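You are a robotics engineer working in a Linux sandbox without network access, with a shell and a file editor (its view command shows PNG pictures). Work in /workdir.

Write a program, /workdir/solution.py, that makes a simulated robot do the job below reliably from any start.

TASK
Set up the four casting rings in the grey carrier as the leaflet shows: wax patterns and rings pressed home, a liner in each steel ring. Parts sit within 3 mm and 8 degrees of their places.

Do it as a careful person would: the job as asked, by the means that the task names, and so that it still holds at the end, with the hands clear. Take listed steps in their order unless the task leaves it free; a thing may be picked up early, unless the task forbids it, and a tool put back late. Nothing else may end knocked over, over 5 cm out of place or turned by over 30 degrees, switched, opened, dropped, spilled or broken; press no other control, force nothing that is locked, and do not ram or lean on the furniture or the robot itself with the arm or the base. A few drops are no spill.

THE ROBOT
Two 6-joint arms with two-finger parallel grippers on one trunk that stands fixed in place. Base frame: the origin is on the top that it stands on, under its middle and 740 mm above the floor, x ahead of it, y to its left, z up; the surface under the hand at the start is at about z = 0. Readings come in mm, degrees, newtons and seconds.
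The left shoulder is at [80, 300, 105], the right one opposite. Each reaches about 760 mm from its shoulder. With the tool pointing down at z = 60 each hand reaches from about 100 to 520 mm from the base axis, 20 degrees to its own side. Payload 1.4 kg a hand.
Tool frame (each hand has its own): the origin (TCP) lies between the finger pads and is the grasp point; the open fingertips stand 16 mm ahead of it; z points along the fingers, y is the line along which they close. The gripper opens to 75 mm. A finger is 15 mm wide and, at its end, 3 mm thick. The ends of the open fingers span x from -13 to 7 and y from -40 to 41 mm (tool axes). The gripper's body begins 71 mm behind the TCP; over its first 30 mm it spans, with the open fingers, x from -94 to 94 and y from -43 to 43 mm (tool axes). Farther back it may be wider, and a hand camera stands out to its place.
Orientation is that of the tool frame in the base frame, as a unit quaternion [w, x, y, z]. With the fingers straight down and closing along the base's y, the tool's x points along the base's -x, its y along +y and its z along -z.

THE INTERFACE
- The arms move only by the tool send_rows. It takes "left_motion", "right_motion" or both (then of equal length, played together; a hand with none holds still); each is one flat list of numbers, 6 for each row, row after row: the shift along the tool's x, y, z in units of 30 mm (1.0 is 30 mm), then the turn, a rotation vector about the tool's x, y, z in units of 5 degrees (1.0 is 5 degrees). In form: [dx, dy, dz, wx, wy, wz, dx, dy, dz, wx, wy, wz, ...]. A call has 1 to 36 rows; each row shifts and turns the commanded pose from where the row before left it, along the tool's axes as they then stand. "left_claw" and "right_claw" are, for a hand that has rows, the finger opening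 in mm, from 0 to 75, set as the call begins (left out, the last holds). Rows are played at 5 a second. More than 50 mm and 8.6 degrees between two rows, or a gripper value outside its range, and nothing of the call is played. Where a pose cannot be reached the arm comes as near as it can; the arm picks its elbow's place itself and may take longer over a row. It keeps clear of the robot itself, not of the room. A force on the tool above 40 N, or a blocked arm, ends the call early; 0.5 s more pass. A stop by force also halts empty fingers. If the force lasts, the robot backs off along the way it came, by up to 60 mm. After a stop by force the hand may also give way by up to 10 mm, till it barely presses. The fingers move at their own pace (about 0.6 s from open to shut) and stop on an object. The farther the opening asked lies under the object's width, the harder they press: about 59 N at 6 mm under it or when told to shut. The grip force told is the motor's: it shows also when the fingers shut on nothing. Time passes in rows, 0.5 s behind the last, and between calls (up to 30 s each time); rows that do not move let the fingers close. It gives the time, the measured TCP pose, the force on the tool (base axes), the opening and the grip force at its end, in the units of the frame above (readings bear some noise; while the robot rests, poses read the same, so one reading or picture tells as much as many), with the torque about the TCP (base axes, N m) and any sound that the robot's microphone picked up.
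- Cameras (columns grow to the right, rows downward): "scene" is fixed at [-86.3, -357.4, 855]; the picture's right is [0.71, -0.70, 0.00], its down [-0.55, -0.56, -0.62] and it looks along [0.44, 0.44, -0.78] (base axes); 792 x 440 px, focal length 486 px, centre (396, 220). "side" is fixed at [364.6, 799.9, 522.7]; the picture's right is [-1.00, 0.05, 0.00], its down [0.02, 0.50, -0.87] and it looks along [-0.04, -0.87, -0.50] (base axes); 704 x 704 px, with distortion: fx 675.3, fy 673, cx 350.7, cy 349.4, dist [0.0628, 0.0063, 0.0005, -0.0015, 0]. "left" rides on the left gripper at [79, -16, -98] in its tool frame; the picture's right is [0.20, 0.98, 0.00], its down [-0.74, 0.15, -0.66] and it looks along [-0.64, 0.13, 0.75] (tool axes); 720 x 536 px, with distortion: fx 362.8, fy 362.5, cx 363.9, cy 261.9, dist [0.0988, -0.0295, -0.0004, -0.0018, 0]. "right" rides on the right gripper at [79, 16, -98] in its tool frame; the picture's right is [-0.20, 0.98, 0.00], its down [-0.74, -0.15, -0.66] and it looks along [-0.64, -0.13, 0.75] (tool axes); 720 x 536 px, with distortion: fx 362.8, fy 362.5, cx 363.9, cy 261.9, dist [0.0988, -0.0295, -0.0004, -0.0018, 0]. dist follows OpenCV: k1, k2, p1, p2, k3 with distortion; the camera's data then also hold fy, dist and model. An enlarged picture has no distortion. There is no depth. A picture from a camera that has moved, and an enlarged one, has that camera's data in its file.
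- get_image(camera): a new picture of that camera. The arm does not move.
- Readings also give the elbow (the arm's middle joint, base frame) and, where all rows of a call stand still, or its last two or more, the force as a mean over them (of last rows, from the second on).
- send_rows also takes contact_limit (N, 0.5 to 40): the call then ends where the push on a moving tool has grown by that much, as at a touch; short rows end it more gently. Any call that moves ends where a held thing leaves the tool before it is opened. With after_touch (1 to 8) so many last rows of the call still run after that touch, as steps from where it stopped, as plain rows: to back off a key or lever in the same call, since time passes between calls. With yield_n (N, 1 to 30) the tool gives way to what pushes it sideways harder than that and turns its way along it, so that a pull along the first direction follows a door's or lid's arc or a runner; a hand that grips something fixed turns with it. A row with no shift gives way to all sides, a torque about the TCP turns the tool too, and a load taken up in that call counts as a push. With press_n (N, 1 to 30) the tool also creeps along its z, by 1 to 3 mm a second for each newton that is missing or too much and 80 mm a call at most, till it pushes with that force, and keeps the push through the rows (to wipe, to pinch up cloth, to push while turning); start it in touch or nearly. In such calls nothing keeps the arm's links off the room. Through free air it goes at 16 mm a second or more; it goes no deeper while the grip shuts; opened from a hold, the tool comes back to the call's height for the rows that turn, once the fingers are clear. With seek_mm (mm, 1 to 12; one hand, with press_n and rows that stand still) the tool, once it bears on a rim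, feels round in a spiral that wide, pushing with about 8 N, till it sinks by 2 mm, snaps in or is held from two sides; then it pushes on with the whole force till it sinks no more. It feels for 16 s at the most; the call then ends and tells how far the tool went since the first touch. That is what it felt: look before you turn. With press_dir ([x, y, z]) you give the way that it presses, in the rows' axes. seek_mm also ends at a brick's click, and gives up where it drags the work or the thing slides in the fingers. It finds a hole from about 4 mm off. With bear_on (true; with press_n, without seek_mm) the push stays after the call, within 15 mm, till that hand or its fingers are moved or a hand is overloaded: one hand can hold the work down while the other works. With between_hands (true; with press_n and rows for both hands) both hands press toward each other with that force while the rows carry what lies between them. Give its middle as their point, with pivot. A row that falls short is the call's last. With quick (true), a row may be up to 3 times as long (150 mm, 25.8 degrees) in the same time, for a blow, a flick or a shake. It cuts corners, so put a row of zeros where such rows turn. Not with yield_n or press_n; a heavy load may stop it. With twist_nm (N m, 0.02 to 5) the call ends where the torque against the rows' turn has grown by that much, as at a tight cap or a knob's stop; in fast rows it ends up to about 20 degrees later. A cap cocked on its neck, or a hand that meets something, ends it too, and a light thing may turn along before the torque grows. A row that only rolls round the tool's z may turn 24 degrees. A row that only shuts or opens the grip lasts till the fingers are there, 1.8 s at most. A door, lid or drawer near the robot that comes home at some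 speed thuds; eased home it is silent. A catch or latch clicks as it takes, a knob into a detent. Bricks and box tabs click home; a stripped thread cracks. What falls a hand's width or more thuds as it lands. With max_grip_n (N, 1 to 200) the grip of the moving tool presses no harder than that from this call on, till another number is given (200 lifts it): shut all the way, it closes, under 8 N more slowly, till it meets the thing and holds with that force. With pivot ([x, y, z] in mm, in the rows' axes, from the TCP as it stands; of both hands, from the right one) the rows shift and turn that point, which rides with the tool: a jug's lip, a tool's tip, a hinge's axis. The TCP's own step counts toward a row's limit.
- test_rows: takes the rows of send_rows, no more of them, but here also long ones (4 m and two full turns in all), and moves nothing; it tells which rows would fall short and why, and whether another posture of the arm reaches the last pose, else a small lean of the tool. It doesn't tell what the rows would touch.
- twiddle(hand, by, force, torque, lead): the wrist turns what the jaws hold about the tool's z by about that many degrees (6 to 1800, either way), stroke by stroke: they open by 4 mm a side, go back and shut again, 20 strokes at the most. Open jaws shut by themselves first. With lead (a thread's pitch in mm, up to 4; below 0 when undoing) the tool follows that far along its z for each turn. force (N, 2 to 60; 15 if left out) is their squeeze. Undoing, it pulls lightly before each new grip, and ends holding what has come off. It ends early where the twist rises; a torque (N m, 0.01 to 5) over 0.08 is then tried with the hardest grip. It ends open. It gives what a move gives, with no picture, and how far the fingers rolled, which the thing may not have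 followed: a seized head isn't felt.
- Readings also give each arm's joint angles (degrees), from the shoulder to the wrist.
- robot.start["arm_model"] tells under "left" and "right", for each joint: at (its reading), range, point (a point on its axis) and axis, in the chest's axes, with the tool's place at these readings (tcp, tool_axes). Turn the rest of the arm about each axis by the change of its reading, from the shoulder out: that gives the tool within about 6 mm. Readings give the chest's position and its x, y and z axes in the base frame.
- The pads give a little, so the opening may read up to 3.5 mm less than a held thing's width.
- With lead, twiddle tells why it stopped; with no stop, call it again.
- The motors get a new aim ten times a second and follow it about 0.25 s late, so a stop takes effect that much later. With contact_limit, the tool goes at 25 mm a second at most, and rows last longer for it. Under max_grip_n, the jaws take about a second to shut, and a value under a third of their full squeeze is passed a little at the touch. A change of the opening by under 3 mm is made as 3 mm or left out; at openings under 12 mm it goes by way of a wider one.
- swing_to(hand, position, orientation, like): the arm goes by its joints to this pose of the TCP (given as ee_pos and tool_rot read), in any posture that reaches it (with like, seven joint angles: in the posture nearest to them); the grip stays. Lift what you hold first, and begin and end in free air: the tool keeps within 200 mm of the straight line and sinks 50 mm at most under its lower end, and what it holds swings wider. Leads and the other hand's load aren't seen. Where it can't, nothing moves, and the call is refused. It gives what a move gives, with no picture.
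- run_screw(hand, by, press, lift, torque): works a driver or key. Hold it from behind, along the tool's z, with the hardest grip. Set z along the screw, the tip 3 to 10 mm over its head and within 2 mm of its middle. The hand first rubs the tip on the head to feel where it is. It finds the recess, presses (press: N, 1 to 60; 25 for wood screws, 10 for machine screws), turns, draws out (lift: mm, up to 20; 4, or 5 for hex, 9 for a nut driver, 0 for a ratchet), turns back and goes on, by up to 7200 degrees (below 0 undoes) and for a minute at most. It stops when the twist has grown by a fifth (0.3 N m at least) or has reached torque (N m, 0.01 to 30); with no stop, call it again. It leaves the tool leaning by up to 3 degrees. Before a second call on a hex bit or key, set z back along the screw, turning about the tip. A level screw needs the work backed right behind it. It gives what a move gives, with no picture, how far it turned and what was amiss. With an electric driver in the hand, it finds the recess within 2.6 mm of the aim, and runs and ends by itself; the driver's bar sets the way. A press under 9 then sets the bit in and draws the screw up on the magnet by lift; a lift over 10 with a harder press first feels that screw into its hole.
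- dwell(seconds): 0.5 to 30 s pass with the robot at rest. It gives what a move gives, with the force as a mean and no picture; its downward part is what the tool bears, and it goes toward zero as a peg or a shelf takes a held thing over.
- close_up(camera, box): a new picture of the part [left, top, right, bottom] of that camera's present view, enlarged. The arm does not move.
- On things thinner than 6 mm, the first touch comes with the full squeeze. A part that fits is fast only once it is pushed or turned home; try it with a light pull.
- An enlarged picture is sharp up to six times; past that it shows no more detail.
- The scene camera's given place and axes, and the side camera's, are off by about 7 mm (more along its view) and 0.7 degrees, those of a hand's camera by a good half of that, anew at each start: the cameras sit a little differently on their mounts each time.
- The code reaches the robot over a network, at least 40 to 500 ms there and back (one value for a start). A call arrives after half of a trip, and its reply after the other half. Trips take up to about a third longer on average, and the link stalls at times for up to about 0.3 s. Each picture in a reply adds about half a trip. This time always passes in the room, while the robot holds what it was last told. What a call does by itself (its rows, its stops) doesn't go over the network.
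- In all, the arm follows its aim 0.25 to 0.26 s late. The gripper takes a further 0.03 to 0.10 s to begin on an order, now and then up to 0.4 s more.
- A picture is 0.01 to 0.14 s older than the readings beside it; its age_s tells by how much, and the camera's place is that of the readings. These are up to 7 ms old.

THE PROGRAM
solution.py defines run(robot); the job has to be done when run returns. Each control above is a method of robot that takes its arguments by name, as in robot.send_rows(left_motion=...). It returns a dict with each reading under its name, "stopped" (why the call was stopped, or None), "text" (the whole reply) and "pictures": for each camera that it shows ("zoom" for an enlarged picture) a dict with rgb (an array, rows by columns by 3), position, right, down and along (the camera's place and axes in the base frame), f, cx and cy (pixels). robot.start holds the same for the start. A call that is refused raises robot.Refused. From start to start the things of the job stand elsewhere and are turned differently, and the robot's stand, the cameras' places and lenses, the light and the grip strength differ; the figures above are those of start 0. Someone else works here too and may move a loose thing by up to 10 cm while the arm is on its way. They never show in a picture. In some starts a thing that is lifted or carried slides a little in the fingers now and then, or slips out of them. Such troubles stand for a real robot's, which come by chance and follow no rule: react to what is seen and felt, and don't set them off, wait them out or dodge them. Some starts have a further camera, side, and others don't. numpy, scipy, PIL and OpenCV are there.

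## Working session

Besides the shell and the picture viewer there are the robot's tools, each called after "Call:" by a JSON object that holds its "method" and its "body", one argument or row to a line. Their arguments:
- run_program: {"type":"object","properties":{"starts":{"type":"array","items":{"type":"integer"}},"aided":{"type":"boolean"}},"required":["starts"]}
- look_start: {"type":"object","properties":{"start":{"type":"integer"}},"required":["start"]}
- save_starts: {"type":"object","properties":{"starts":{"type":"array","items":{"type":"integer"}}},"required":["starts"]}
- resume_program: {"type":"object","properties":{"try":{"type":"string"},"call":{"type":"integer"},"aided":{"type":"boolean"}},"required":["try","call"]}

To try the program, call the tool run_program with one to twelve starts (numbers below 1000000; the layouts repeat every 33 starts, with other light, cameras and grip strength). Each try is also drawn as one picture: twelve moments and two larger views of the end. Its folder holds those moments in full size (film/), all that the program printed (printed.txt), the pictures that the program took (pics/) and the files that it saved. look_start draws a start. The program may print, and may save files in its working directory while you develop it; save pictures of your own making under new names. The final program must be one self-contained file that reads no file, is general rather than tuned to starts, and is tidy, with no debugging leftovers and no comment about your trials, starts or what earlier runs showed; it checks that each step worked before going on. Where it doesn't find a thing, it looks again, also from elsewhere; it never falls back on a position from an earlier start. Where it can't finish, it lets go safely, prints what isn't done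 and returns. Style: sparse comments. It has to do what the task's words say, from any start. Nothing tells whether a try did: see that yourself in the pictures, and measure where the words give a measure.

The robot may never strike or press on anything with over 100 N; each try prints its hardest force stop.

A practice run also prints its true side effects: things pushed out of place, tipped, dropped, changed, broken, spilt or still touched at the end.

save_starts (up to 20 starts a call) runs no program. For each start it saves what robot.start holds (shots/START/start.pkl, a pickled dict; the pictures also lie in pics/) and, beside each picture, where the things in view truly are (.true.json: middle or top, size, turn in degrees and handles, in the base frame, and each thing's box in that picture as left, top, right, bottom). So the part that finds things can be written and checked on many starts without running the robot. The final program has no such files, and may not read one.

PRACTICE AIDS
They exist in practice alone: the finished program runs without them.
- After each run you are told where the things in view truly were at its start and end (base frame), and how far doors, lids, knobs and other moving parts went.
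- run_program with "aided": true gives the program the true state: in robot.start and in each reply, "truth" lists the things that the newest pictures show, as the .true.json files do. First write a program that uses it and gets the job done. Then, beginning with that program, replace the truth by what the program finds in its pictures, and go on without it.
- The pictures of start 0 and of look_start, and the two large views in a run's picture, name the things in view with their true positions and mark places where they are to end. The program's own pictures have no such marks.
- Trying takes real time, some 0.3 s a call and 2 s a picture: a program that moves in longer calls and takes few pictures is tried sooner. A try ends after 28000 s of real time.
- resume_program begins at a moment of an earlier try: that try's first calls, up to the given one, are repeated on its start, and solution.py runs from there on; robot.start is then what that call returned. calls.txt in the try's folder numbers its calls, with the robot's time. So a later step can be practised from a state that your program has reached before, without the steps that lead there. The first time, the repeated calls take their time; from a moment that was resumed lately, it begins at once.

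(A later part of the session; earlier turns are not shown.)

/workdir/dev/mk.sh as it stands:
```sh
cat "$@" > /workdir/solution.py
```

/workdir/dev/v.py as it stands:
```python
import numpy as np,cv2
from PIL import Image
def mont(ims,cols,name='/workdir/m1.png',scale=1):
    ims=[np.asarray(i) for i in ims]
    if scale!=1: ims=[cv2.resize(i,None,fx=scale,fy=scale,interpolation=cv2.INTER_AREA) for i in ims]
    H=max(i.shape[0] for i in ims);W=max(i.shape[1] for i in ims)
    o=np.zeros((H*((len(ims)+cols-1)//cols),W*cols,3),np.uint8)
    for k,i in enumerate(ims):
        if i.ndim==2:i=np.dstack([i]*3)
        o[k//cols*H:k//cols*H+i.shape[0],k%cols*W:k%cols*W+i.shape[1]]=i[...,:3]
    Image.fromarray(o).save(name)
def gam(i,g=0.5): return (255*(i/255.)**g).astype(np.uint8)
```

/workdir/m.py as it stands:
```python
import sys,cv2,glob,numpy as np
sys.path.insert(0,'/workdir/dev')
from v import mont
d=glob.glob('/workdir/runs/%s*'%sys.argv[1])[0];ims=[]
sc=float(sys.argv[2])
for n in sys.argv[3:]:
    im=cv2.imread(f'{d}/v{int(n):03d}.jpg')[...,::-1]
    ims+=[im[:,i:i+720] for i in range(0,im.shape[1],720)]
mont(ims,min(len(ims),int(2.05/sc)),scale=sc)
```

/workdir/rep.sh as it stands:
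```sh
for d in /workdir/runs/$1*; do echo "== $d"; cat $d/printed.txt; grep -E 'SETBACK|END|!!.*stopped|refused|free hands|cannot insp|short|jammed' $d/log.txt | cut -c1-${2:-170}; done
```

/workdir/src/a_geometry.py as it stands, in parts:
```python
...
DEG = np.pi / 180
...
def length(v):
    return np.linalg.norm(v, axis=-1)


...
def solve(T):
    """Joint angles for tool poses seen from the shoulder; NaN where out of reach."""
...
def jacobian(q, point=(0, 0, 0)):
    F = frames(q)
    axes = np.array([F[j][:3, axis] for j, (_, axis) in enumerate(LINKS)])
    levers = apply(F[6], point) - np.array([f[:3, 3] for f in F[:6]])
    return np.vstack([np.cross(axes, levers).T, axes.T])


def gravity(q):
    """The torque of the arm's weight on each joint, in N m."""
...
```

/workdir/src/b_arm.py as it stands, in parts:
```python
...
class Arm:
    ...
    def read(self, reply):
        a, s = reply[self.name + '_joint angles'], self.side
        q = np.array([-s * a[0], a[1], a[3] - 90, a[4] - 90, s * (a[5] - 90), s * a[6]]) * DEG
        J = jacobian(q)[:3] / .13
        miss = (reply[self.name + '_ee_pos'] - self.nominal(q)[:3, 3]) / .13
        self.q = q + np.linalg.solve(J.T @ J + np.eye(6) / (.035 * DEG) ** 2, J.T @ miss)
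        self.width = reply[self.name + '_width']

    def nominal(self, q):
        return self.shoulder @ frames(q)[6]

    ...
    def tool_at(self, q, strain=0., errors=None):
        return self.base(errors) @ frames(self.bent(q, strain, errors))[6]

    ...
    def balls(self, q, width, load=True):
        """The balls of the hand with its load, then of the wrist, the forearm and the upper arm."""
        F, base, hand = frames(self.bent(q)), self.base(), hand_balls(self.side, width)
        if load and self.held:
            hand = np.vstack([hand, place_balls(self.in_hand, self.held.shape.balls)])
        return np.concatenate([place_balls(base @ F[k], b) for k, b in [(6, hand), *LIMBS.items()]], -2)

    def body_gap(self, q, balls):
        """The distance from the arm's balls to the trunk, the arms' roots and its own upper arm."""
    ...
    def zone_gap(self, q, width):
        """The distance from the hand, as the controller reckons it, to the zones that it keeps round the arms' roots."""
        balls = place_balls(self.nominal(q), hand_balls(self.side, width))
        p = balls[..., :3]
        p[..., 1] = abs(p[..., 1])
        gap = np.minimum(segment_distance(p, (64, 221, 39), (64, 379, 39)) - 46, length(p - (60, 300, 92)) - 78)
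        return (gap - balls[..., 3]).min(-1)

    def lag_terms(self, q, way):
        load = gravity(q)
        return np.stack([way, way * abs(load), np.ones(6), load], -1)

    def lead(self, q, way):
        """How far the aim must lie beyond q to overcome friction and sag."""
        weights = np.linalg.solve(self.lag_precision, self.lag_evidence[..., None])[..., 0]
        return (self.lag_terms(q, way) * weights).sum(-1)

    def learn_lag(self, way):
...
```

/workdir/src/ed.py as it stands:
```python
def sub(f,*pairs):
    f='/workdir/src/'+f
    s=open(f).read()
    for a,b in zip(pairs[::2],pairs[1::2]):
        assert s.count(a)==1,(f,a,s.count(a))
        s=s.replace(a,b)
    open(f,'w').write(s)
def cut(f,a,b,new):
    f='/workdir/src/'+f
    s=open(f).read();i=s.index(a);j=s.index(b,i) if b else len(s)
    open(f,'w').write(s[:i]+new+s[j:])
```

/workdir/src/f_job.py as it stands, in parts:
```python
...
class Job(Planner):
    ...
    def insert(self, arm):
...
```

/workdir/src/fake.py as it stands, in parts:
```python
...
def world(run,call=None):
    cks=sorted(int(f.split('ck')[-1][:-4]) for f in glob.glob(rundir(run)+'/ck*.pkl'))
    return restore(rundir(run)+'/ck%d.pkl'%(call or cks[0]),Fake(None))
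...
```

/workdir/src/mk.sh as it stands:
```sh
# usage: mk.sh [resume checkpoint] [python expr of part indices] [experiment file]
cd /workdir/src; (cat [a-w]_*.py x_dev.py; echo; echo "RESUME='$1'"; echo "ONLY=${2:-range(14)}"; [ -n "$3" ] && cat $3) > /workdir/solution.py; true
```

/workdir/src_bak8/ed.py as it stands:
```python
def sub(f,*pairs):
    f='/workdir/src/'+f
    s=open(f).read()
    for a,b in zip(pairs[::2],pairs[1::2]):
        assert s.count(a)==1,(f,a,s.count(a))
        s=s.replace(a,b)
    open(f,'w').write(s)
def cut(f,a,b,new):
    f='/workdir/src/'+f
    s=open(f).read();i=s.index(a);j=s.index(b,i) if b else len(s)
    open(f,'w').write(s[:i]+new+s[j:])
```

Call:
{"method": "run_program", "body": {
  "starts": [82,54,56,57,59,60]
}}

```text
start 82: the program ran to its end; ended at 2271 s after 1324 calls; force stops 0; side effects: none; picture: runs/040_start82/film.png
truly, at the start (base frame, mm): ring carrier middle [299.0, 210.0, 7.0], turned -90.0 degrees; red sprue base middle [173.0, 362.0, 11.0], turned 110.0 degrees; small ring liner middle [320.0, 81.0, 25.0], turned 96.0 degrees; green sprue base middle [108.0, 476.0, 11.0], turned 89.0 degrees; yellow sprue base middle [418.0, 546.0, 11.0], turned -123.0 degrees; blue sprue base middle [159.0, 74.0, 11.0], turned 82.0 degrees; large ring liner middle [375.0, -68.0, 25.0], turned -38.0 degrees; red wax pattern middle [534.0, 492.0, 4.0], turned -81.0 degrees; small steel ring middle [306.0, -70.0, 17.0], turned 175.0 degrees; green wax pattern middle [315.0, 410.0, 4.0], turned 135.0 degrees; green silicone ring middle [432.0, 168.0, 20.0], turned -50.0 degrees; yellow wax pattern middle [178.0, 199.0, 6.0], turned -77.0 degrees; yellow silicone ring middle [162.0,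 -57.0, 27.0], turned 20.0 degrees; blue wax pattern middle [250.0, 437.0, 7.0], turned -68.0 degrees; large steel ring middle [430.0, 57.0, 27.0], turned -74.0 degrees; incisal pin middle [439.0, -237.0, 49.0], turned -90.0 degrees
truly, at the end (base frame, mm): ring carrier middle [299.0, 210.0, 7.0], turned -90.0 degrees; red sprue base middle [262.0, 246.0, 19.0], turned -34.0 degrees; small ring liner middle [263.0, 246.0, 39.0], turned 148.0 degrees; green sprue base middle [262.0, 173.0, 19.0], turned 5.0 degrees; yellow sprue base middle [333.0, 248.0, 19.0], turned 19.0 degrees; blue sprue base middle [332.0, 173.0, 19.0], turned 118.0 degrees; large ring liner middle [332.0, 173.0, 39.0], turned -43.0 degrees; red wax pattern middle [262.0, 246.0, 38.0], turned -92.0 degrees; small steel ring middle [262.0, 246.0, 41.0], turned -148.0 degrees; green wax pattern middle [263.0, 173.0, 38.0], turned 25.0 degrees; green silicone ring middle [262.0, 173.0, 41.0], turned 20.0 degrees; yellow wax pattern middle [332.0, 246.0, 38.0], turned -98.0 degrees; yellow silicone ring middle [333.0, 248.0, 41.0], turned -94.0 degrees; blue wax pattern middle [332.0, 173.0, 38.0], turned 89.0 degrees; large steel ring middle [332.0, 173.0, 41.0], turned -143.0 degrees; articulator frame middle [307.0, -375.0, 11.0], turned -90.0 degrees

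start 54: the program ran to its end; ended at 2000 s after 1178 calls; force stops 0; side effects: none; picture: runs/040_start54/film.png
truly, at the start (base frame, mm): ring carrier middle [303.0, 67.0, 7.0], turned -174.0 degrees; red sprue base middle [67.0, 110.0, 11.0], turned -146.0 degrees; small ring liner middle [176.0, 50.0, 25.0], turned 167.0 degrees; green sprue base middle [369.0, 315.0, 11.0], turned 11.0 degrees; yellow sprue base middle [186.0, 292.0, 11.0], turned 145.0 degrees; blue sprue base middle [326.0, 222.0, 11.0], turned -82.0 degrees; large ring liner middle [426.0, -253.0, 25.0], turned -117.0 degrees; red wax pattern middle [247.0, -108.0, 4.0], turned 113.0 degrees; small steel ring middle [345.0, -98.0, 17.0], turned -70.0 degrees; green wax pattern middle [559.0, 308.0, 4.0], turned 14.0 degrees; green silicone ring middle [441.0, -151.0, 20.0], turned 148.0 degrees; yellow wax pattern middle [202.0, 148.0, 6.0], turned -39.0 degrees; yellow silicone ring middle [28.0, -94.0, 27.0], turned -13.0 degrees; blue wax pattern middle [465.0, 282.0, 7.0], turned -145.0 degrees; large steel ring middle [247.0, -210.0, 27.0], turned -35.0 degrees; green post middle [442.0, -338.0, 53.0], turned -90.0 degrees
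truly, at the end (base frame, mm): ring carrier middle [303.0, 67.0, 7.0], turned -174.0 degrees; red sprue base middle [335.0, 106.0, 19.0], turned -39.0 degrees; small ring liner middle [335.0, 106.0, 39.0], turned -99.0 degrees; green sprue base middle [262.0, 99.0, 19.0], turned 45.0 degrees; yellow sprue base middle [342.0, 37.0, 19.0], turned -49.0 degrees; blue sprue base middle [268.0, 30.0, 19.0], turned 113.0 degrees; large ring liner middle [269.0, 31.0, 39.0], turned 63.0 degrees; red wax pattern middle [335.0, 106.0, 38.0], turned -55.0 degrees; small steel ring middle [335.0, 106.0, 41.0], turned 85.0 degrees; green wax pattern middle [262.0, 98.0, 38.0], turned -48.0 degrees; green silicone ring middle [262.0, 99.0, 41.0], turned 71.0 degrees; yellow wax pattern middle [340.0, 36.0, 38.0], turned -130.0 degrees; yellow silicone ring middle [342.0, 37.0, 41.0], turned -54.0 degrees; blue wax pattern middle [268.0, 30.0, 38.0], turned 70.0 degrees; large steel ring middle [268.0, 30.0, 41.0], turned 27.0 degrees; black mounting plate middle [249.0, -450.0, 6.0], turned -90.0 degrees

start 56: the program ran to its end; ended at 2095 s after 1224 calls; force stops 0; side effects: none; picture: runs/040_start56/film.png
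truly, at the start (base frame, mm): ring carrier middle [226.0, 20.0, 7.0], turned 3.0 degrees; red sprue base middle [358.0, 247.0, 11.0], turned -4.0 degrees; small ring liner middle [442.0, -261.0, 25.0], turned -120.0 degrees; green sprue base middle [576.0, 263.0, 11.0], turned -46.0 degrees; yellow sprue base middle [197.0, 277.0, 11.0], turned 23.0 degrees; blue sprue base middle [302.0, 159.0, 11.0], turned -90.0 degrees; large ring liner middle [317.0, -113.0, 25.0], turned 107.0 degrees; red wax pattern middle [275.0, 244.0, 4.0], turned 85.0 degrees; small steel ring middle [220.0, -285.0, 17.0], turned 98.0 degrees; green wax pattern middle [353.0, -46.0, 4.0], turned 91.0 degrees; green silicone ring middle [192.0, -117.0, 20.0], turned -152.0 degrees; yellow wax pattern middle [449.0, -35.0, 6.0], turned -38.0 degrees; yellow silicone ring middle [406.0, -152.0, 27.0], turned 39.0 degrees; blue wax pattern middle [407.0, 19.0, 7.0], turned -82.0 degrees; large steel ring middle [157.0, 182.0, 27.0], turned 2.0 degrees; green post middle [442.0, -338.0, 53.0], turned -90.0 degrees
truly, at the end (base frame, mm): ring carrier middle [226.0, 20.0, 7.0], turned 3.0 degrees; red sprue base middle [190.0, -18.0, 19.0], turned 162.0 degrees; small ring liner middle [190.0, -18.0, 39.0], turned -63.0 degrees; green sprue base middle [264.0, -14.0, 19.0], turned -116.0 degrees; yellow sprue base middle [187.0, 52.0, 19.0], turned -121.0 degrees; blue sprue base middle [261.0, 56.0, 19.0], turned -94.0 degrees; large ring liner middle [261.0, 55.0, 39.0], turned 180.0 degrees; red wax pattern middle [190.0, -18.0, 38.0], turned 102.0 degrees; small steel ring middle [190.0, -18.0, 41.0], turned -110.0 degrees; green wax pattern middle [264.0, -14.0, 38.0], turned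 39.0 degrees; green silicone ring middle [264.0, -14.0, 41.0], turned -106.0 degrees; yellow wax pattern middle [187.0, 50.0, 38.0], turned -99.0 degrees; yellow silicone ring middle [187.0, 52.0, 41.0], turned -34.0 degrees; blue wax pattern middle [261.0, 56.0, 38.0], turned -92.0 degrees; large steel ring middle [261.0, 56.0, 41.0], turned 35.0 degrees; black mounting plate middle [249.0, -450.0, 6.0], turned -90.0 degrees

start 57: the program ran to its end; ended at 2514 s after 1249 calls; force stops 0; side effects: none; picture: runs/040_start57/film.png
truly, at the start (base frame, mm): ring carrier middle [302.0, 219.0, 7.0], turned -94.0 degrees; red sprue base middle [354.0, 360.0, 11.0], turned 28.0 degrees; small ring liner middle [101.0, -39.0, 25.0], turned 66.0 degrees; green sprue base middle [354.0, 526.0, 11.0], turned 153.0 degrees; yellow sprue base middle [88.0, 472.0, 11.0], turned 85.0 degrees; blue sprue base middle [188.0, 389.0, 11.0], turned -80.0 degrees; large ring liner middle [430.0, 110.0, 25.0], turned -76.0 degrees; red wax pattern middle [164.0, 263.0, 4.0], turned -71.0 degrees; small steel ring middle [423.0, -21.0, 17.0], turned -22.0 degrees; green wax pattern middle [533.0, 517.0, 4.0], turned 2.0 degrees; green silicone ring middle [430.0, 257.0, 20.0], turned 123.0 degrees; yellow wax pattern middle [257.0, 116.0, 6.0], turned 79.0 degrees; yellow silicone ring middle [307.0, -15.0, 27.0], turned 158.0 degrees; blue wax pattern middle [245.0, 501.0, 7.0], turned 107.0 degrees; large steel ring middle [119.0, 99.0, 27.0], turned 137.0 degrees; incisal pin middle [439.0, -237.0, 49.0], turned -90.0 degrees
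truly, at the end (base frame, mm): ring carrier middle [302.0, 219.0, 7.0], turned -94.0 degrees; red sprue base middle [269.0, 257.0, 19.0], turned 16.0 degrees; small ring liner middle [268.0, 258.0, 39.0], turned -66.0 degrees; green sprue base middle [264.0, 184.0, 19.0], turned 17.0 degrees; yellow sprue base middle [338.0, 253.0, 19.0], turned -16.0 degrees; blue sprue base middle [333.0, 179.0, 19.0], turned 145.0 degrees; large ring liner middle [333.0, 179.0, 39.0], turned -128.0 degrees; red wax pattern middle [269.0, 257.0, 38.0], turned -124.0 degrees; small steel ring middle [269.0, 257.0, 41.0], turned -120.0 degrees; green wax pattern middle [264.0, 183.0, 38.0], turned -127.0 degrees; green silicone ring middle [264.0, 184.0, 41.0], turned -123.0 degrees; yellow wax pattern middle [337.0, 252.0, 38.0], turned -145.0 degrees; yellow silicone ring middle [338.0, 253.0, 41.0], turned 30.0 degrees; blue wax pattern middle [333.0, 179.0, 38.0], turned 16.0 degrees; large steel ring middle [333.0, 179.0, 41.0], turned -108.0 degrees; purple bite record middle [250.0, -610.0, 4.0], turned -90.0 degrees

start 59: the program ran to its end; ended at 2116 s after 1339 calls; force stops 0; side effects: none; picture: runs/040_start59/film.png
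truly, at the start (base frame, mm): ring carrier middle [259.0, -16.0, 7.0], turned -178.0 degrees; red sprue base middle [282.0, 108.0, 11.0], turned -21.0 degrees; small ring liner middle [131.0, -181.0, 25.0], turned 39.0 degrees; green sprue base middle [498.0, 345.0, 11.0], turned -120.0 degrees; yellow sprue base middle [184.0, 364.0, 11.0], turned -6.0 degrees; blue sprue base middle [190.0, 151.0, 11.0], turned 174.0 degrees; large ring liner middle [418.0, -142.0, 25.0], turned 99.0 degrees; red wax pattern middle [246.0, 299.0, 4.0], turned -59.0 degrees; small steel ring middle [245.0, -167.0, 17.0], turned -133.0 degrees; green wax pattern middle [311.0, 199.0, 4.0], turned -125.0 degrees; green silicone ring middle [395.0, -37.0, 20.0], turned 159.0 degrees; yellow wax pattern middle [334.0, 310.0, 6.0], turned -175.0 degrees; yellow silicone ring middle [425.0, 81.0, 27.0], turned -30.0 degrees; blue wax pattern middle [298.0, 354.0, 7.0], turned 8.0 degrees; large steel ring middle [105.0, -108.0, 27.0], turned -77.0 degrees; green post middle [442.0, -288.0, 53.0], turned -90.0 degrees
truly, at the end (base frame, mm): ring carrier middle [259.0, -16.0, 7.0], turned -178.0 degrees; red sprue base middle [294.0, 21.0, 19.0], turned -42.0 degrees; small ring liner middle [295.0, 21.0, 39.0], turned -40.0 degrees; green sprue base middle [221.0, 19.0, 19.0], turned 151.0 degrees; yellow sprue base middle [296.0, -48.0, 19.0], turned 131.0 degrees; blue sprue base middle [223.0, -52.0, 19.0], turned -65.0 degrees; large ring liner middle [223.0, -52.0, 39.0], turned 57.0 degrees; red wax pattern middle [294.0, 21.0, 38.0], turned 66.0 degrees; small steel ring middle [294.0, 21.0, 41.0], turned 72.0 degrees; green wax pattern middle [221.0, 18.0, 38.0], turned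 -26.0 degrees; green silicone ring middle [221.0, 19.0, 41.0], turned 117.0 degrees; yellow wax pattern middle [295.0, -49.0, 38.0], turned -137.0 degrees; yellow silicone ring middle [296.0, -48.0, 41.0], turned -86.0 degrees; blue wax pattern middle [223.0, -52.0, 38.0], turned -10.0 degrees; large steel ring middle [223.0, -52.0, 41.0], turned -12.0 degrees; black mounting plate middle [249.0, -400.0, 6.0], turned -90.0 degrees

start 60: the program ran to its end; ended at 1953 s after 1208 calls; force stops 0; side effects: none; picture: runs/040_start60/film.png
truly, at the start (base frame, mm): ring carrier middle [217.0, 5.0, 7.0], turned -93.0 degrees; red sprue base middle [290.0, 279.0, 11.0], turned -131.0 degrees; small ring liner middle [468.0, -234.0, 25.0], turned 62.0 degrees; green sprue base middle [172.0, 181.0, 11.0], turned -100.0 degrees; yellow sprue base middle [401.0, 327.0, 11.0], turned -15.0 degrees; blue sprue base middle [328.0, 171.0, 11.0], turned -94.0 degrees; large ring liner middle [80.0, -149.0, 25.0], turned 171.0 degrees; red wax pattern middle [437.0, -43.0, 4.0], turned 119.0 degrees; small steel ring middle [246.0, -126.0, 17.0], turned -30.0 degrees; green wax pattern middle [462.0, 159.0, 4.0], turned 95.0 degrees; green silicone ring middle [376.0, -52.0, 20.0], turned 11.0 degrees; yellow wax pattern middle [386.0, 21.0, 6.0], turned 17.0 degrees; yellow silicone ring middle [330.0, -277.0, 27.0], turned -151.0 degrees; blue wax pattern middle [424.0, -98.0, 7.0], turned 99.0 degrees; large steel ring middle [327.0, -183.0, 27.0], turned 103.0 degrees; green post middle [442.0, -338.0, 53.0], turned -90.0 degrees
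truly, at the end (base frame, mm): ring carrier middle [217.0, 5.0, 7.0], turned -93.0 degrees; red sprue base middle [183.0, 45.0, 19.0], turned 20.0 degrees; small ring liner middle [183.0, 44.0, 39.0], turned 87.0 degrees; green sprue base middle [179.0, -31.0, 19.0], turned 110.0 degrees; yellow sprue base middle [252.0, 40.0, 19.0], turned -130.0 degrees; blue sprue base middle [249.0, -33.0, 19.0], turned 54.0 degrees; large ring liner middle [248.0, -34.0, 39.0], turned 59.0 degrees; small steel ring middle [183.0, 45.0, 41.0], turned 71.0 degrees; green wax pattern middle [179.0, -30.0, 38.0], turned 19.0 degrees; green silicone ring middle [179.0, -31.0, 41.0], turned 83.0 degrees; yellow wax pattern middle [251.0, 41.0, 38.0], turned 171.0 degrees; yellow silicone ring middle [252.0, 40.0, 41.0], turned 153.0 degrees; blue wax pattern middle [249.0, -33.0, 38.0], turned 114.0 degrees; large steel ring middle [249.0, -33.0, 41.0], turned -52.0 degrees; black mounting plate middle [249.0, -450.0, 6.0], turned -90.0 degrees; yellow lower model middle [253.0, -350.0, 12.0], turned -90.0 degrees
```

```bash
cd /workdir; sh rep.sh 040; python3 m.py 040_start60 .7 $(grep -o '#[0-9]* review' runs/040_start60/log.txt | tail -3 | tr -dc '0-9\n'); df -h . | tail -1
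```

```text
== /workdir/runs/040_start54
[524] SETBACK green wax pattern the grip missed it
[1178] END t=1916
== /workdir/runs/040_start56
[116] refused right hand would fall short: row 27, 28 (row 27: the arm would meet the other arm; short by 1.0 mm and 4.0 degrees; another posture of the arm reaches the l
[190] SETBACK red sprue base it does not stand in its place
[1224] END t=2024
== /workdir/runs/040_start57
[434] !! send_rows stopped in row 8 (right hand): the arm was blocked; the commanded pose is now the measured one []
[434] short ["right joints allow a turn about the tool's z of: [110.0, -120.0]", 'stops so far: 1', 'stopped in row 8 (right hand): the arm was blocked; the commanded pos
[437] SETBACK red wax pattern stopped in row 8 (right hand): the arm was blocked; the commanded pose is now the measured one
[805] !! send_rows stopped in row 7 (right hand): the arm was blocked; the commanded pose is now the measured one []
[805] short ["right joints allow a turn about the tool's z of: [110.0, -120.0]", 'stops so far: 2', 'stopped in row 7 (right hand): the arm was blocked; the commanded pos
[808] SETBACK small steel ring stopped in row 7 (right hand): the arm was blocked; the commanded pose is now the measured one
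[1249] END t=2250
== /workdir/runs/040_start59
[304] !! send_rows stopped in row 27 (left hand): the held thing left the tool; the commanded pose is now the measured one []
[304] short ["left joints allow a turn about the tool's z of: [40.0, -200.0]", 'stopped in row 27 (left hand): the held thing left the tool; the commanded pose is now the
[307] SETBACK yellow sprue base stopped in row 27 (left hand): the held thing left the tool; the commanded pose is now the measured one
[1339] END t=2013
== /workdir/runs/040_start60
[1208] END t=1961
== /workdir/runs/040_start82
[798] !! send_rows stopped in row 5 (right hand): the held thing left the tool; the commanded pose is now the measured one []
[798] short ["right joints allow a turn about the tool's z of: [170.0, -80.0]", 'stopped in row 5 (right hand): the held thing left the tool; the commanded pose is now th
[801] SETBACK small steel ring stopped in row 5 (right hand): the held thing left the tool; the commanded pose is now the measured one
[957] !! send_rows stopped in row 6 (right hand): the held thing left the tool; the commanded pose is now the measured one []
[957] short ["right joints allow a turn about the tool's z of: [200.0, -40.0]", 'stopped in row 6 (right hand): the held thing left the tool; the commanded pose is now th
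[960] SETBACK green silicone ring stopped in row 6 (right hand): the held thing left the tool; the commanded pose is now the measured one
[1324] END t=2033
/dev/vda        252G   29G   53G  36% /
```

View /workdir/m1.png

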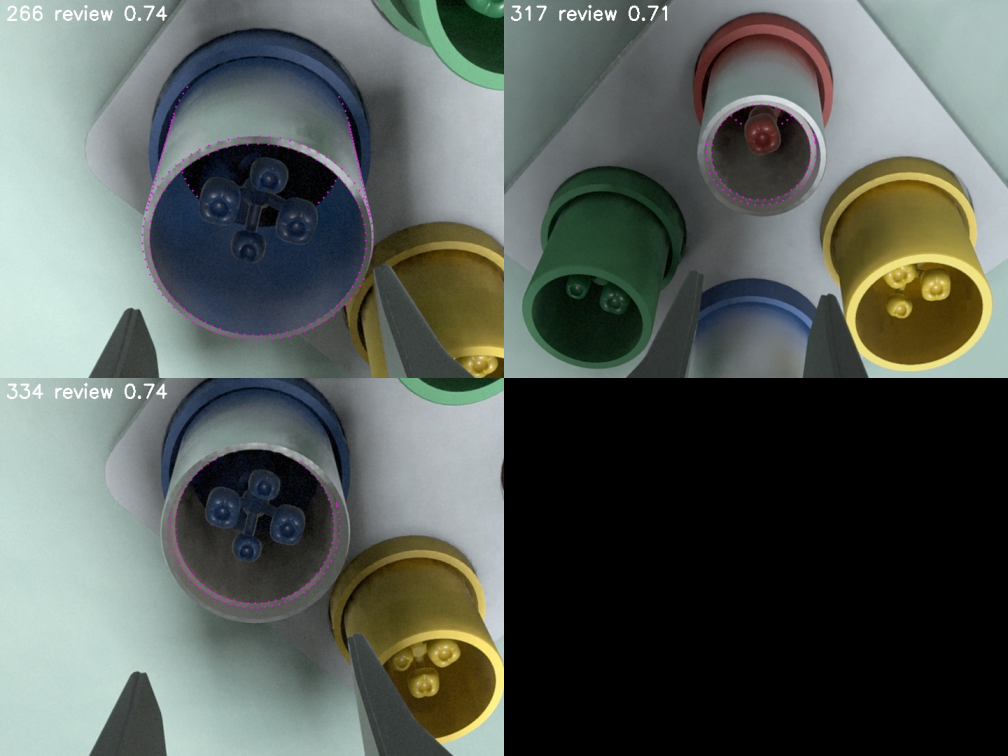

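View /workdir/runs/040_start60/film.png

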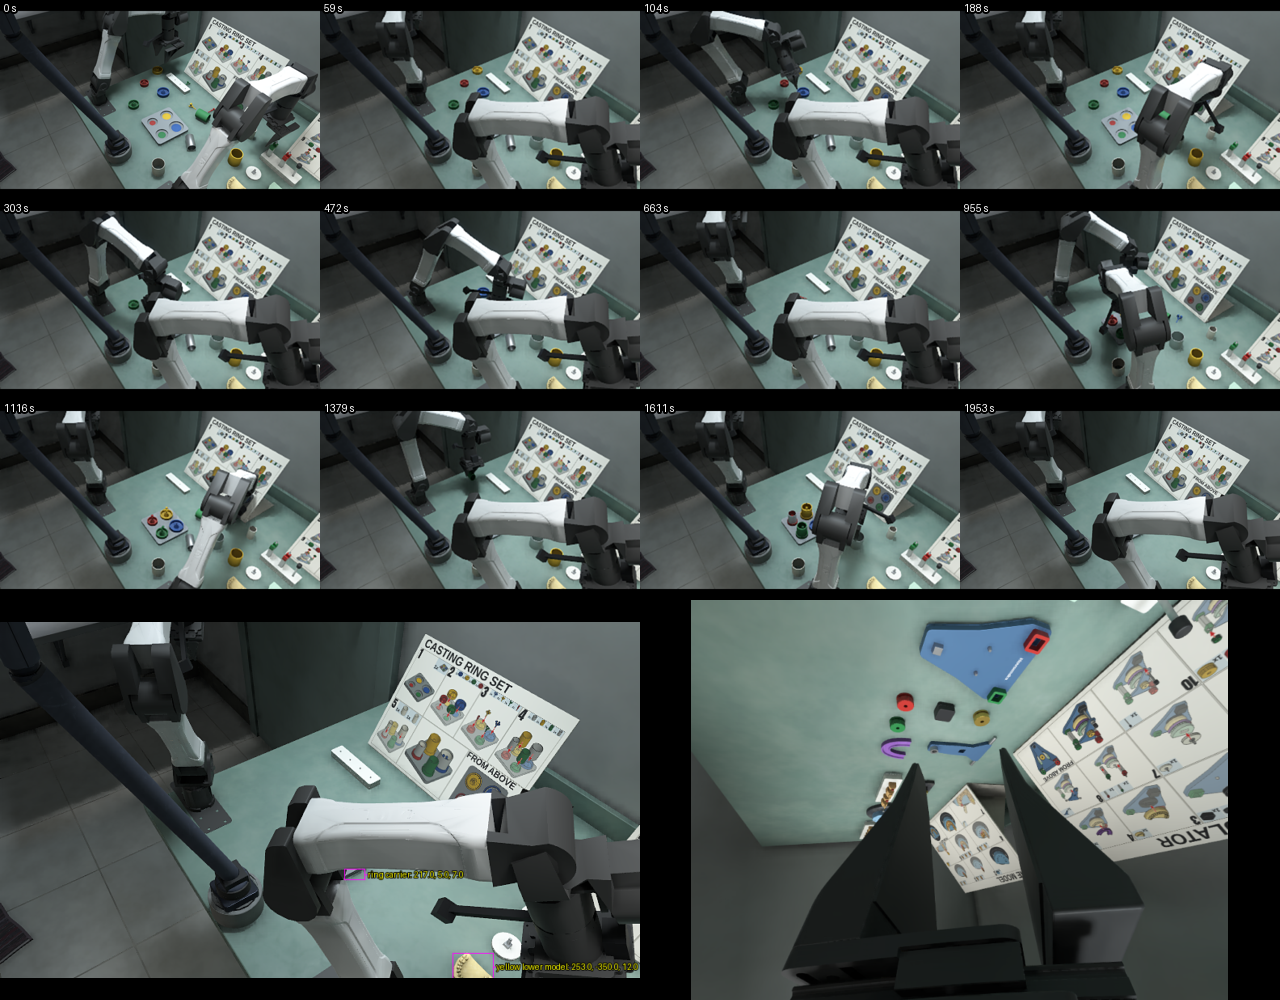

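```bash
cd /workdir; grep -n -B8 -A6 "!! send_rows stopped" runs/040_start57/log.txt | cut -c1-420; sed -n 425,440p runs/040_start57/calls.txt; sed -n 796,810p runs/040_start57/calls.txt
```

```text
157-[428] #97 anchor share 0.89 [-0.4 -0.5 -0.1]
158-[428] #98 held share 0.66 [-0.1 -0.1  0.1 -0.   0.   0.1]
159-[428] off hover [ 0.3  0.5  0.3 -0.4  1.7 -0. ]
160-[429] lowered [ 0.1 -0.8 -8.7]
161-[430] #99 anchor share 0.83 [-0.6 -0.7 -0.5]
162-[431] #100 anchor share 0.87 [-0.3 -0.9 -0.1]
163-[431] #101 held share 0.59 [-0.2  0.   0.1 -0.1  0.2  0.3]
164-[431] seen at [-0.2 -0.4 -8.5] 2.24
165:[434] !! send_rows stopped in row 8 (right hand): the arm was blocked; the commanded pose is now the measured one []
166-[434] short ["right joints allow a turn about the tool's z of: [110.0, -120.0]", 'stops so far: 1', 'stopped in row 8 (right hand): the arm was blocked; the commanded pose is now the measured one'] [ 71.7  29.6  -6.6 -84.7  -4.7  -8.1] [ 72.   27.1  -7.8 -83.1  -3.6  -8.1]
167-[437] SETBACK red wax pattern stopped in row 8 (right hand): the arm was blocked; the commanded pose is now the measured one
168-[444] ===== red wax pattern t=850 cpu=166 rss=485
169-[447] #102 anchor share 0.86 [-0.3 -0.6 -0.6]
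170-[447] #103 review share 0.59 [-0.2 -0.   1.1] 0.46 [59.  51.2 31.5]
171-[450] #104 anchor share 0.86 [-1.   0.1 -0.8]
--
332-[797] #195 anchor share 0.83 [-0.1 -1.1 -0.2]
333-[797] #196 held share 0.76 [-0.1 -0.1  0.  -0.1 -0.1  0.1]
334-[797] off hover [-0.1 -0.   0.1 -1.3 -0.9 -0. ]
335-[798] lowered [-0.8 -0.6 -6.5]
336-[799] #197 anchor share 0.77 [-1.  -0.8 -0.1]
337-[800] #198 anchor share 0.83 [-0.2 -1.3 -0.1]
338-[800] #199 held share 0.73 [ 0.1  0.2  0.2  0.1 -0.1 -0.2]
339-[800] seen at [-0.3 -0.1 -6.1] 1.53
340:[805] !! send_rows stopped in row 7 (right hand): the arm was blocked; the commanded pose is now the measured one []
341-[805] short ["right joints allow a turn about the tool's z of: [110.0, -120.0]", 'stops so far: 2', 'stopped in row 7 (right hand): the arm was blocked; the commanded pose is now the measured one'] [ 71.2  28.8  -2.9 -90.9  -1.1  -0.7] [ 71.4  26.9  -4.9 -89.1  -0.9  -0.7]
342-[808] SETBACK small steel ring stopped in row 7 (right hand): the arm was blocked; the commanded pose is now the measured one
343-[812] ===== small steel ring t=1464 cpu=266 rss=485
344-[816] around 0.83 [-0.3 -1.4 -0.6] own 0.42 [ 1.5  0.8 -3.1]
345-[816] #200 anchor share 0.80 [-0.4 -1.4 -0.8]
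346-[816] #201 review share 0.78 [-1.  -0.2  1.4] 1.29 [77.9 77.3]
425 855.7 s send_rows
426 857.3 s send_rows
427 857.7 s close_up
428 858.8 s close_up
429 861.4 s send_rows
430 862.0 s close_up
431 863.1 s close_up
432 865.5 s send_rows
433 866.0 s test_rows
434 869.1 s send_rows
435 870.4 s send_rows
436 871.6 s swing_to
437 872.7 s swing_to
438 874.2 s send_rows
439 874.6 s test_rows
440 877.0 s send_rows
796 1607.3 s close_up
797 1608.6 s close_up
798 1611.2 s send_rows
799 1611.7 s close_up
800 1612.8 s close_up
801 1614.2 s test_rows
802 1615.6 s send_rows
803 1617.2 s send_rows
804 1617.7 s test_rows
805 1620.6 s send_rows
806 1621.8 s send_rows
807 1623.2 s swing_to
808 1624.4 s swing_to
809 1624.8 s test_rows
810 1630.6 s send_rows
```

```bash
cd /workdir; grep -B12 -A10 "SETBACK" runs/040_start56/log.txt | cut -c1-220;  grep -B8 -A8 "SETBACK" runs/040_start54/log.txt | cut -c1-220
```

```text
[171] #13 anchor share 0.70 [ 0.5  0.3 -0.3]
[171] #14 held share 0.81 [-1.2 -0.  -0.3 -0.   8.3  0.8]
[171] seen at [ 1.2  1.5 -4. ] 9.05
[174] #15 anchor share 0.73 [ 0.4 -0.4 -0.2]
[174] #16 held share 0.80 [-0.1  0.  -0.1 -0.5 -0.4 -0.4]
[174] seen at [ 1.6  0.8 -4.2] after easing 8.77
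[184] #17 anchor share 0.76 [-0.8  0.9  0.5]
[184] #18 review share 0.85 [2.3 2.1 2.2] 9.6 [62.9 85.3]
[187] #19 anchor share 0.80 [-0.9 -0.1  0.3]
[190] #20 anchor share 0.78 [-0.9  0.1  0.9]
[190] #21 review share 0.90 [1.8 1.7 3.4] 9.76 [70.2 89.9]
[190] #22 review share 0.90 [1.8 1.7 3.4] 9.75 [54.6 90. ]
[190] SETBACK red sprue base it does not stand in its place
[197] ===== red sprue base t=456 cpu=105 rss=492
[203] #23 inspect share 0.92 [177.9 -19.4  22.2] 9.61 7.75
[203] plan red sprue base worth 19.7 right tilt 10 roll 1 False Grip(height=15.5, girth=np.float64(43.0), opening=np.float64(61.0)) 0
[206] #24 pregrasp share 0.83
[210] grasp miss [0.9 0.8 0.2 0.5 0.  4.4] -0.31
[212] width 39.8 43.0
[215] #25 held share 0.82 [-0.3 -0.   1.2  0.6  0.4 -1.1]
[215] fitting 15.0 tilt 0
[218] #26 anchor share 0.78 [-0.7  0.2 -0.9]
[218] #27 held share 0.82 [ 0.1  0.  -0.  -0.1  0.  -2.4]
[506] carrier [317.7  60.3] 0.81
[506] carrier [316.2  59.9] 0.85
[506] found [('green wax pattern', array([579. , 293. ,   2.6]), 3), ('large steel ring', array([ 254.9, -216.9,   27.4]), 2)]
[512] #113 inspect share 0.63 [578.6 294.1   4.4] 84.21 0.69
[512] plan green wax pattern worth -4.8 left tilt 33 roll 13 True Grip(height=32, girth=19.548000000000002, opening=37.548) 0
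[515] #114 pregrasp share 0.59
[522] grasp miss [-0.5  0.7 -1.7 -0.8  0.8 -1.9] 1.76
[524] width 0.0 19.55
[524] SETBACK green wax pattern the grip missed it
[529] ===== green wax pattern t=931 cpu=234 rss=516
[535] #115 inspect share 0.22 [578.8 301.5   5.2] 97.16 -5.75
[535] #116 around share 0.75 0.04 [577.6 308.9   7.4] 72.64 0.61
[535] #117 around share 0.75 0.04 [577.6 308.8   7.5] 72.58 0.66
[535] #118 around share 0.75 0.04 [577.6 308.8   7.5] 72.58 0.68
[535] #119 around share 0.28 0.04 [579.7 296.6   5.8] 131.04 -11.23
[535] #120 around share 0.37 0.04 [573.  295.9  19.3] 146.21 0.58
[535] plan green wax pattern worth -5.2 left tilt 21 roll -14 True Grip(height=32, girth=19.548000000000002, opening=37.548) 0
```

```bash
cd /workdir; cat > t34.py <<'EOF'
exec(open('/workdir/src/fake.py').read())
for call,q,aim in [(444,[71.7,29.6,-6.6,-84.7,-4.7,-8.1],[72.,27.1,-7.8,-83.1,-3.6,-8.1]),(812,[71.2,28.8,-2.9,-90.9,-1.1,-0.7],[71.4,26.9,-4.9,-89.1,-0.9,-0.7])]:
    w=world('040_start57',call);a=w.arms[1];q=np.array(q)*DEG;aim=np.array(aim)*DEG
    print('lead up',a.lead(q,np.array([0,-1,-1,1,0,0]))/DEG,'rest',a.lead(q,np.zeros(6))/DEG,'actual',(aim-q)/DEG)
    print('tool',a.tool_at(q)[:3,3],'aim-measured',a.nominal(aim)[:3,3]-a.nominal(q)[:3,3],'grav',gravity(q))
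    print('body',a.body_gap(q,a.balls(q,30)),a.zone_gap(q,30))
EOF
python3 t34.py; grep -h "blocked" runs/03[3-9]*/log.txt runs/04*/log.txt | grep short | sed 's/.*stopped in/stopped in/' | cut -c1-50,100-260
```

```text
lead up [-0.02 -2.15 -1.02  1.09  0.03 -0.03] rest [-0.02 -0.51 -0.1  -0.03  0.03 -0.03] actual [ 0.3 -2.5 -1.2  1.6  1.1  0. ]
tool [263.37 242.01 113.16] aim-measured [-6.73 -0.38 28.67] grav [ 0.   10.6   6.5   1.38  0.02  0.  ]
body 115.78622658900741 91.57080625499151
lead up [-0.13 -2.   -1.01  0.95  0.03  0.02] rest [-0.13 -0.37 -0.09 -0.31  0.03  0.02] actual [ 0.2 -1.9 -2.   1.8  0.2  0. ]
tool [264.79 245.03 112.43] aim-measured [-2.4   1.19 28.37] grav [ 0.   10.48  6.49  1.41  0.    0.  ]
body 117.26487913508225 98.93704673705673
stopped in row 3 (left hand): the arm was blocked e is now the measured one'] [ 41.2  13.5  61.6 -31.4 -65.8  51.8] [ 41.8  20.4  63.5 -35.5 -66.3  52.2]
stopped in row 3 (left hand): the arm was blocked e is now the measured one'] [ 40.1  13.9  61.3 -30.6 -63.9  52.4] [ 42.1  23.8  62.7 -36.1 -63.1  51.3]
stopped in row 4 (left hand): the arm was blocked e is now the measured one'] [ 42.8   6.3  69.8 -41.4 -69.4  69.3] [ 42.6  10.2  70.7 -40.9 -65.3  68.2]
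stopped in row 2 (left hand): the arm was blocked;7.6  11.2  58.2 -30.1  59.9 -54. ] [-76.6  14.9  58.5 -29.5  61.6 -55.5]
stopped in row 3 (left hand): the arm was blocked e is now the measured one'] [-86.2  -6.   72.3 -65.9  66.1 -95.1] [-86.2  -5.1  74.1 -66.   66.8 -96.1]
stopped in row 8 (right hand): the arm was blocked71.7  29.6  -6.6 -84.7  -4.7  -8.1] [ 72.   27.1  -7.8 -83.1  -3.6  -8.1]
stopped in row 7 (right hand): the arm was blocked71.2  28.8  -2.9 -90.9  -1.1  -0.7] [ 71.4  26.9  -4.9 -89.1  -0.9  -0.7]
```

```bash
cd /workdir; python3 - <<'EOF'
import sys;sys.path.insert(0,'/workdir/src')
from ed import *
sub('b_arm.py','''        """How far the aim must lie beyond q to overcome friction and sag."""
        weights = np.linalg.solve(self.lag_precision, self.lag_evidence[..., None])[..., 0]
        return (self.lag_terms(q, way) * weights).sum(-1)
''','''        """How far the aim must lie beyond q to overcome friction and sag, short of what counts as a blocked arm."""
        weights = np.linalg.solve(self.lag_precision, self.lag_evidence[..., None])[..., 0]
        lead = (self.lag_terms(q, way) * weights).sum(-1)
        return lead / max(1, length(jacobian(q)[:3] @ lead) / 22)
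''')
EOF
sh src/mk.sh "" ""; rm -rf runs/033_* runs/034_*/v*.pkl runs/035_*/v*.pkl; df -h . | tail -1
```

```text
/dev/vda        252G   20G   62G  24% /
```

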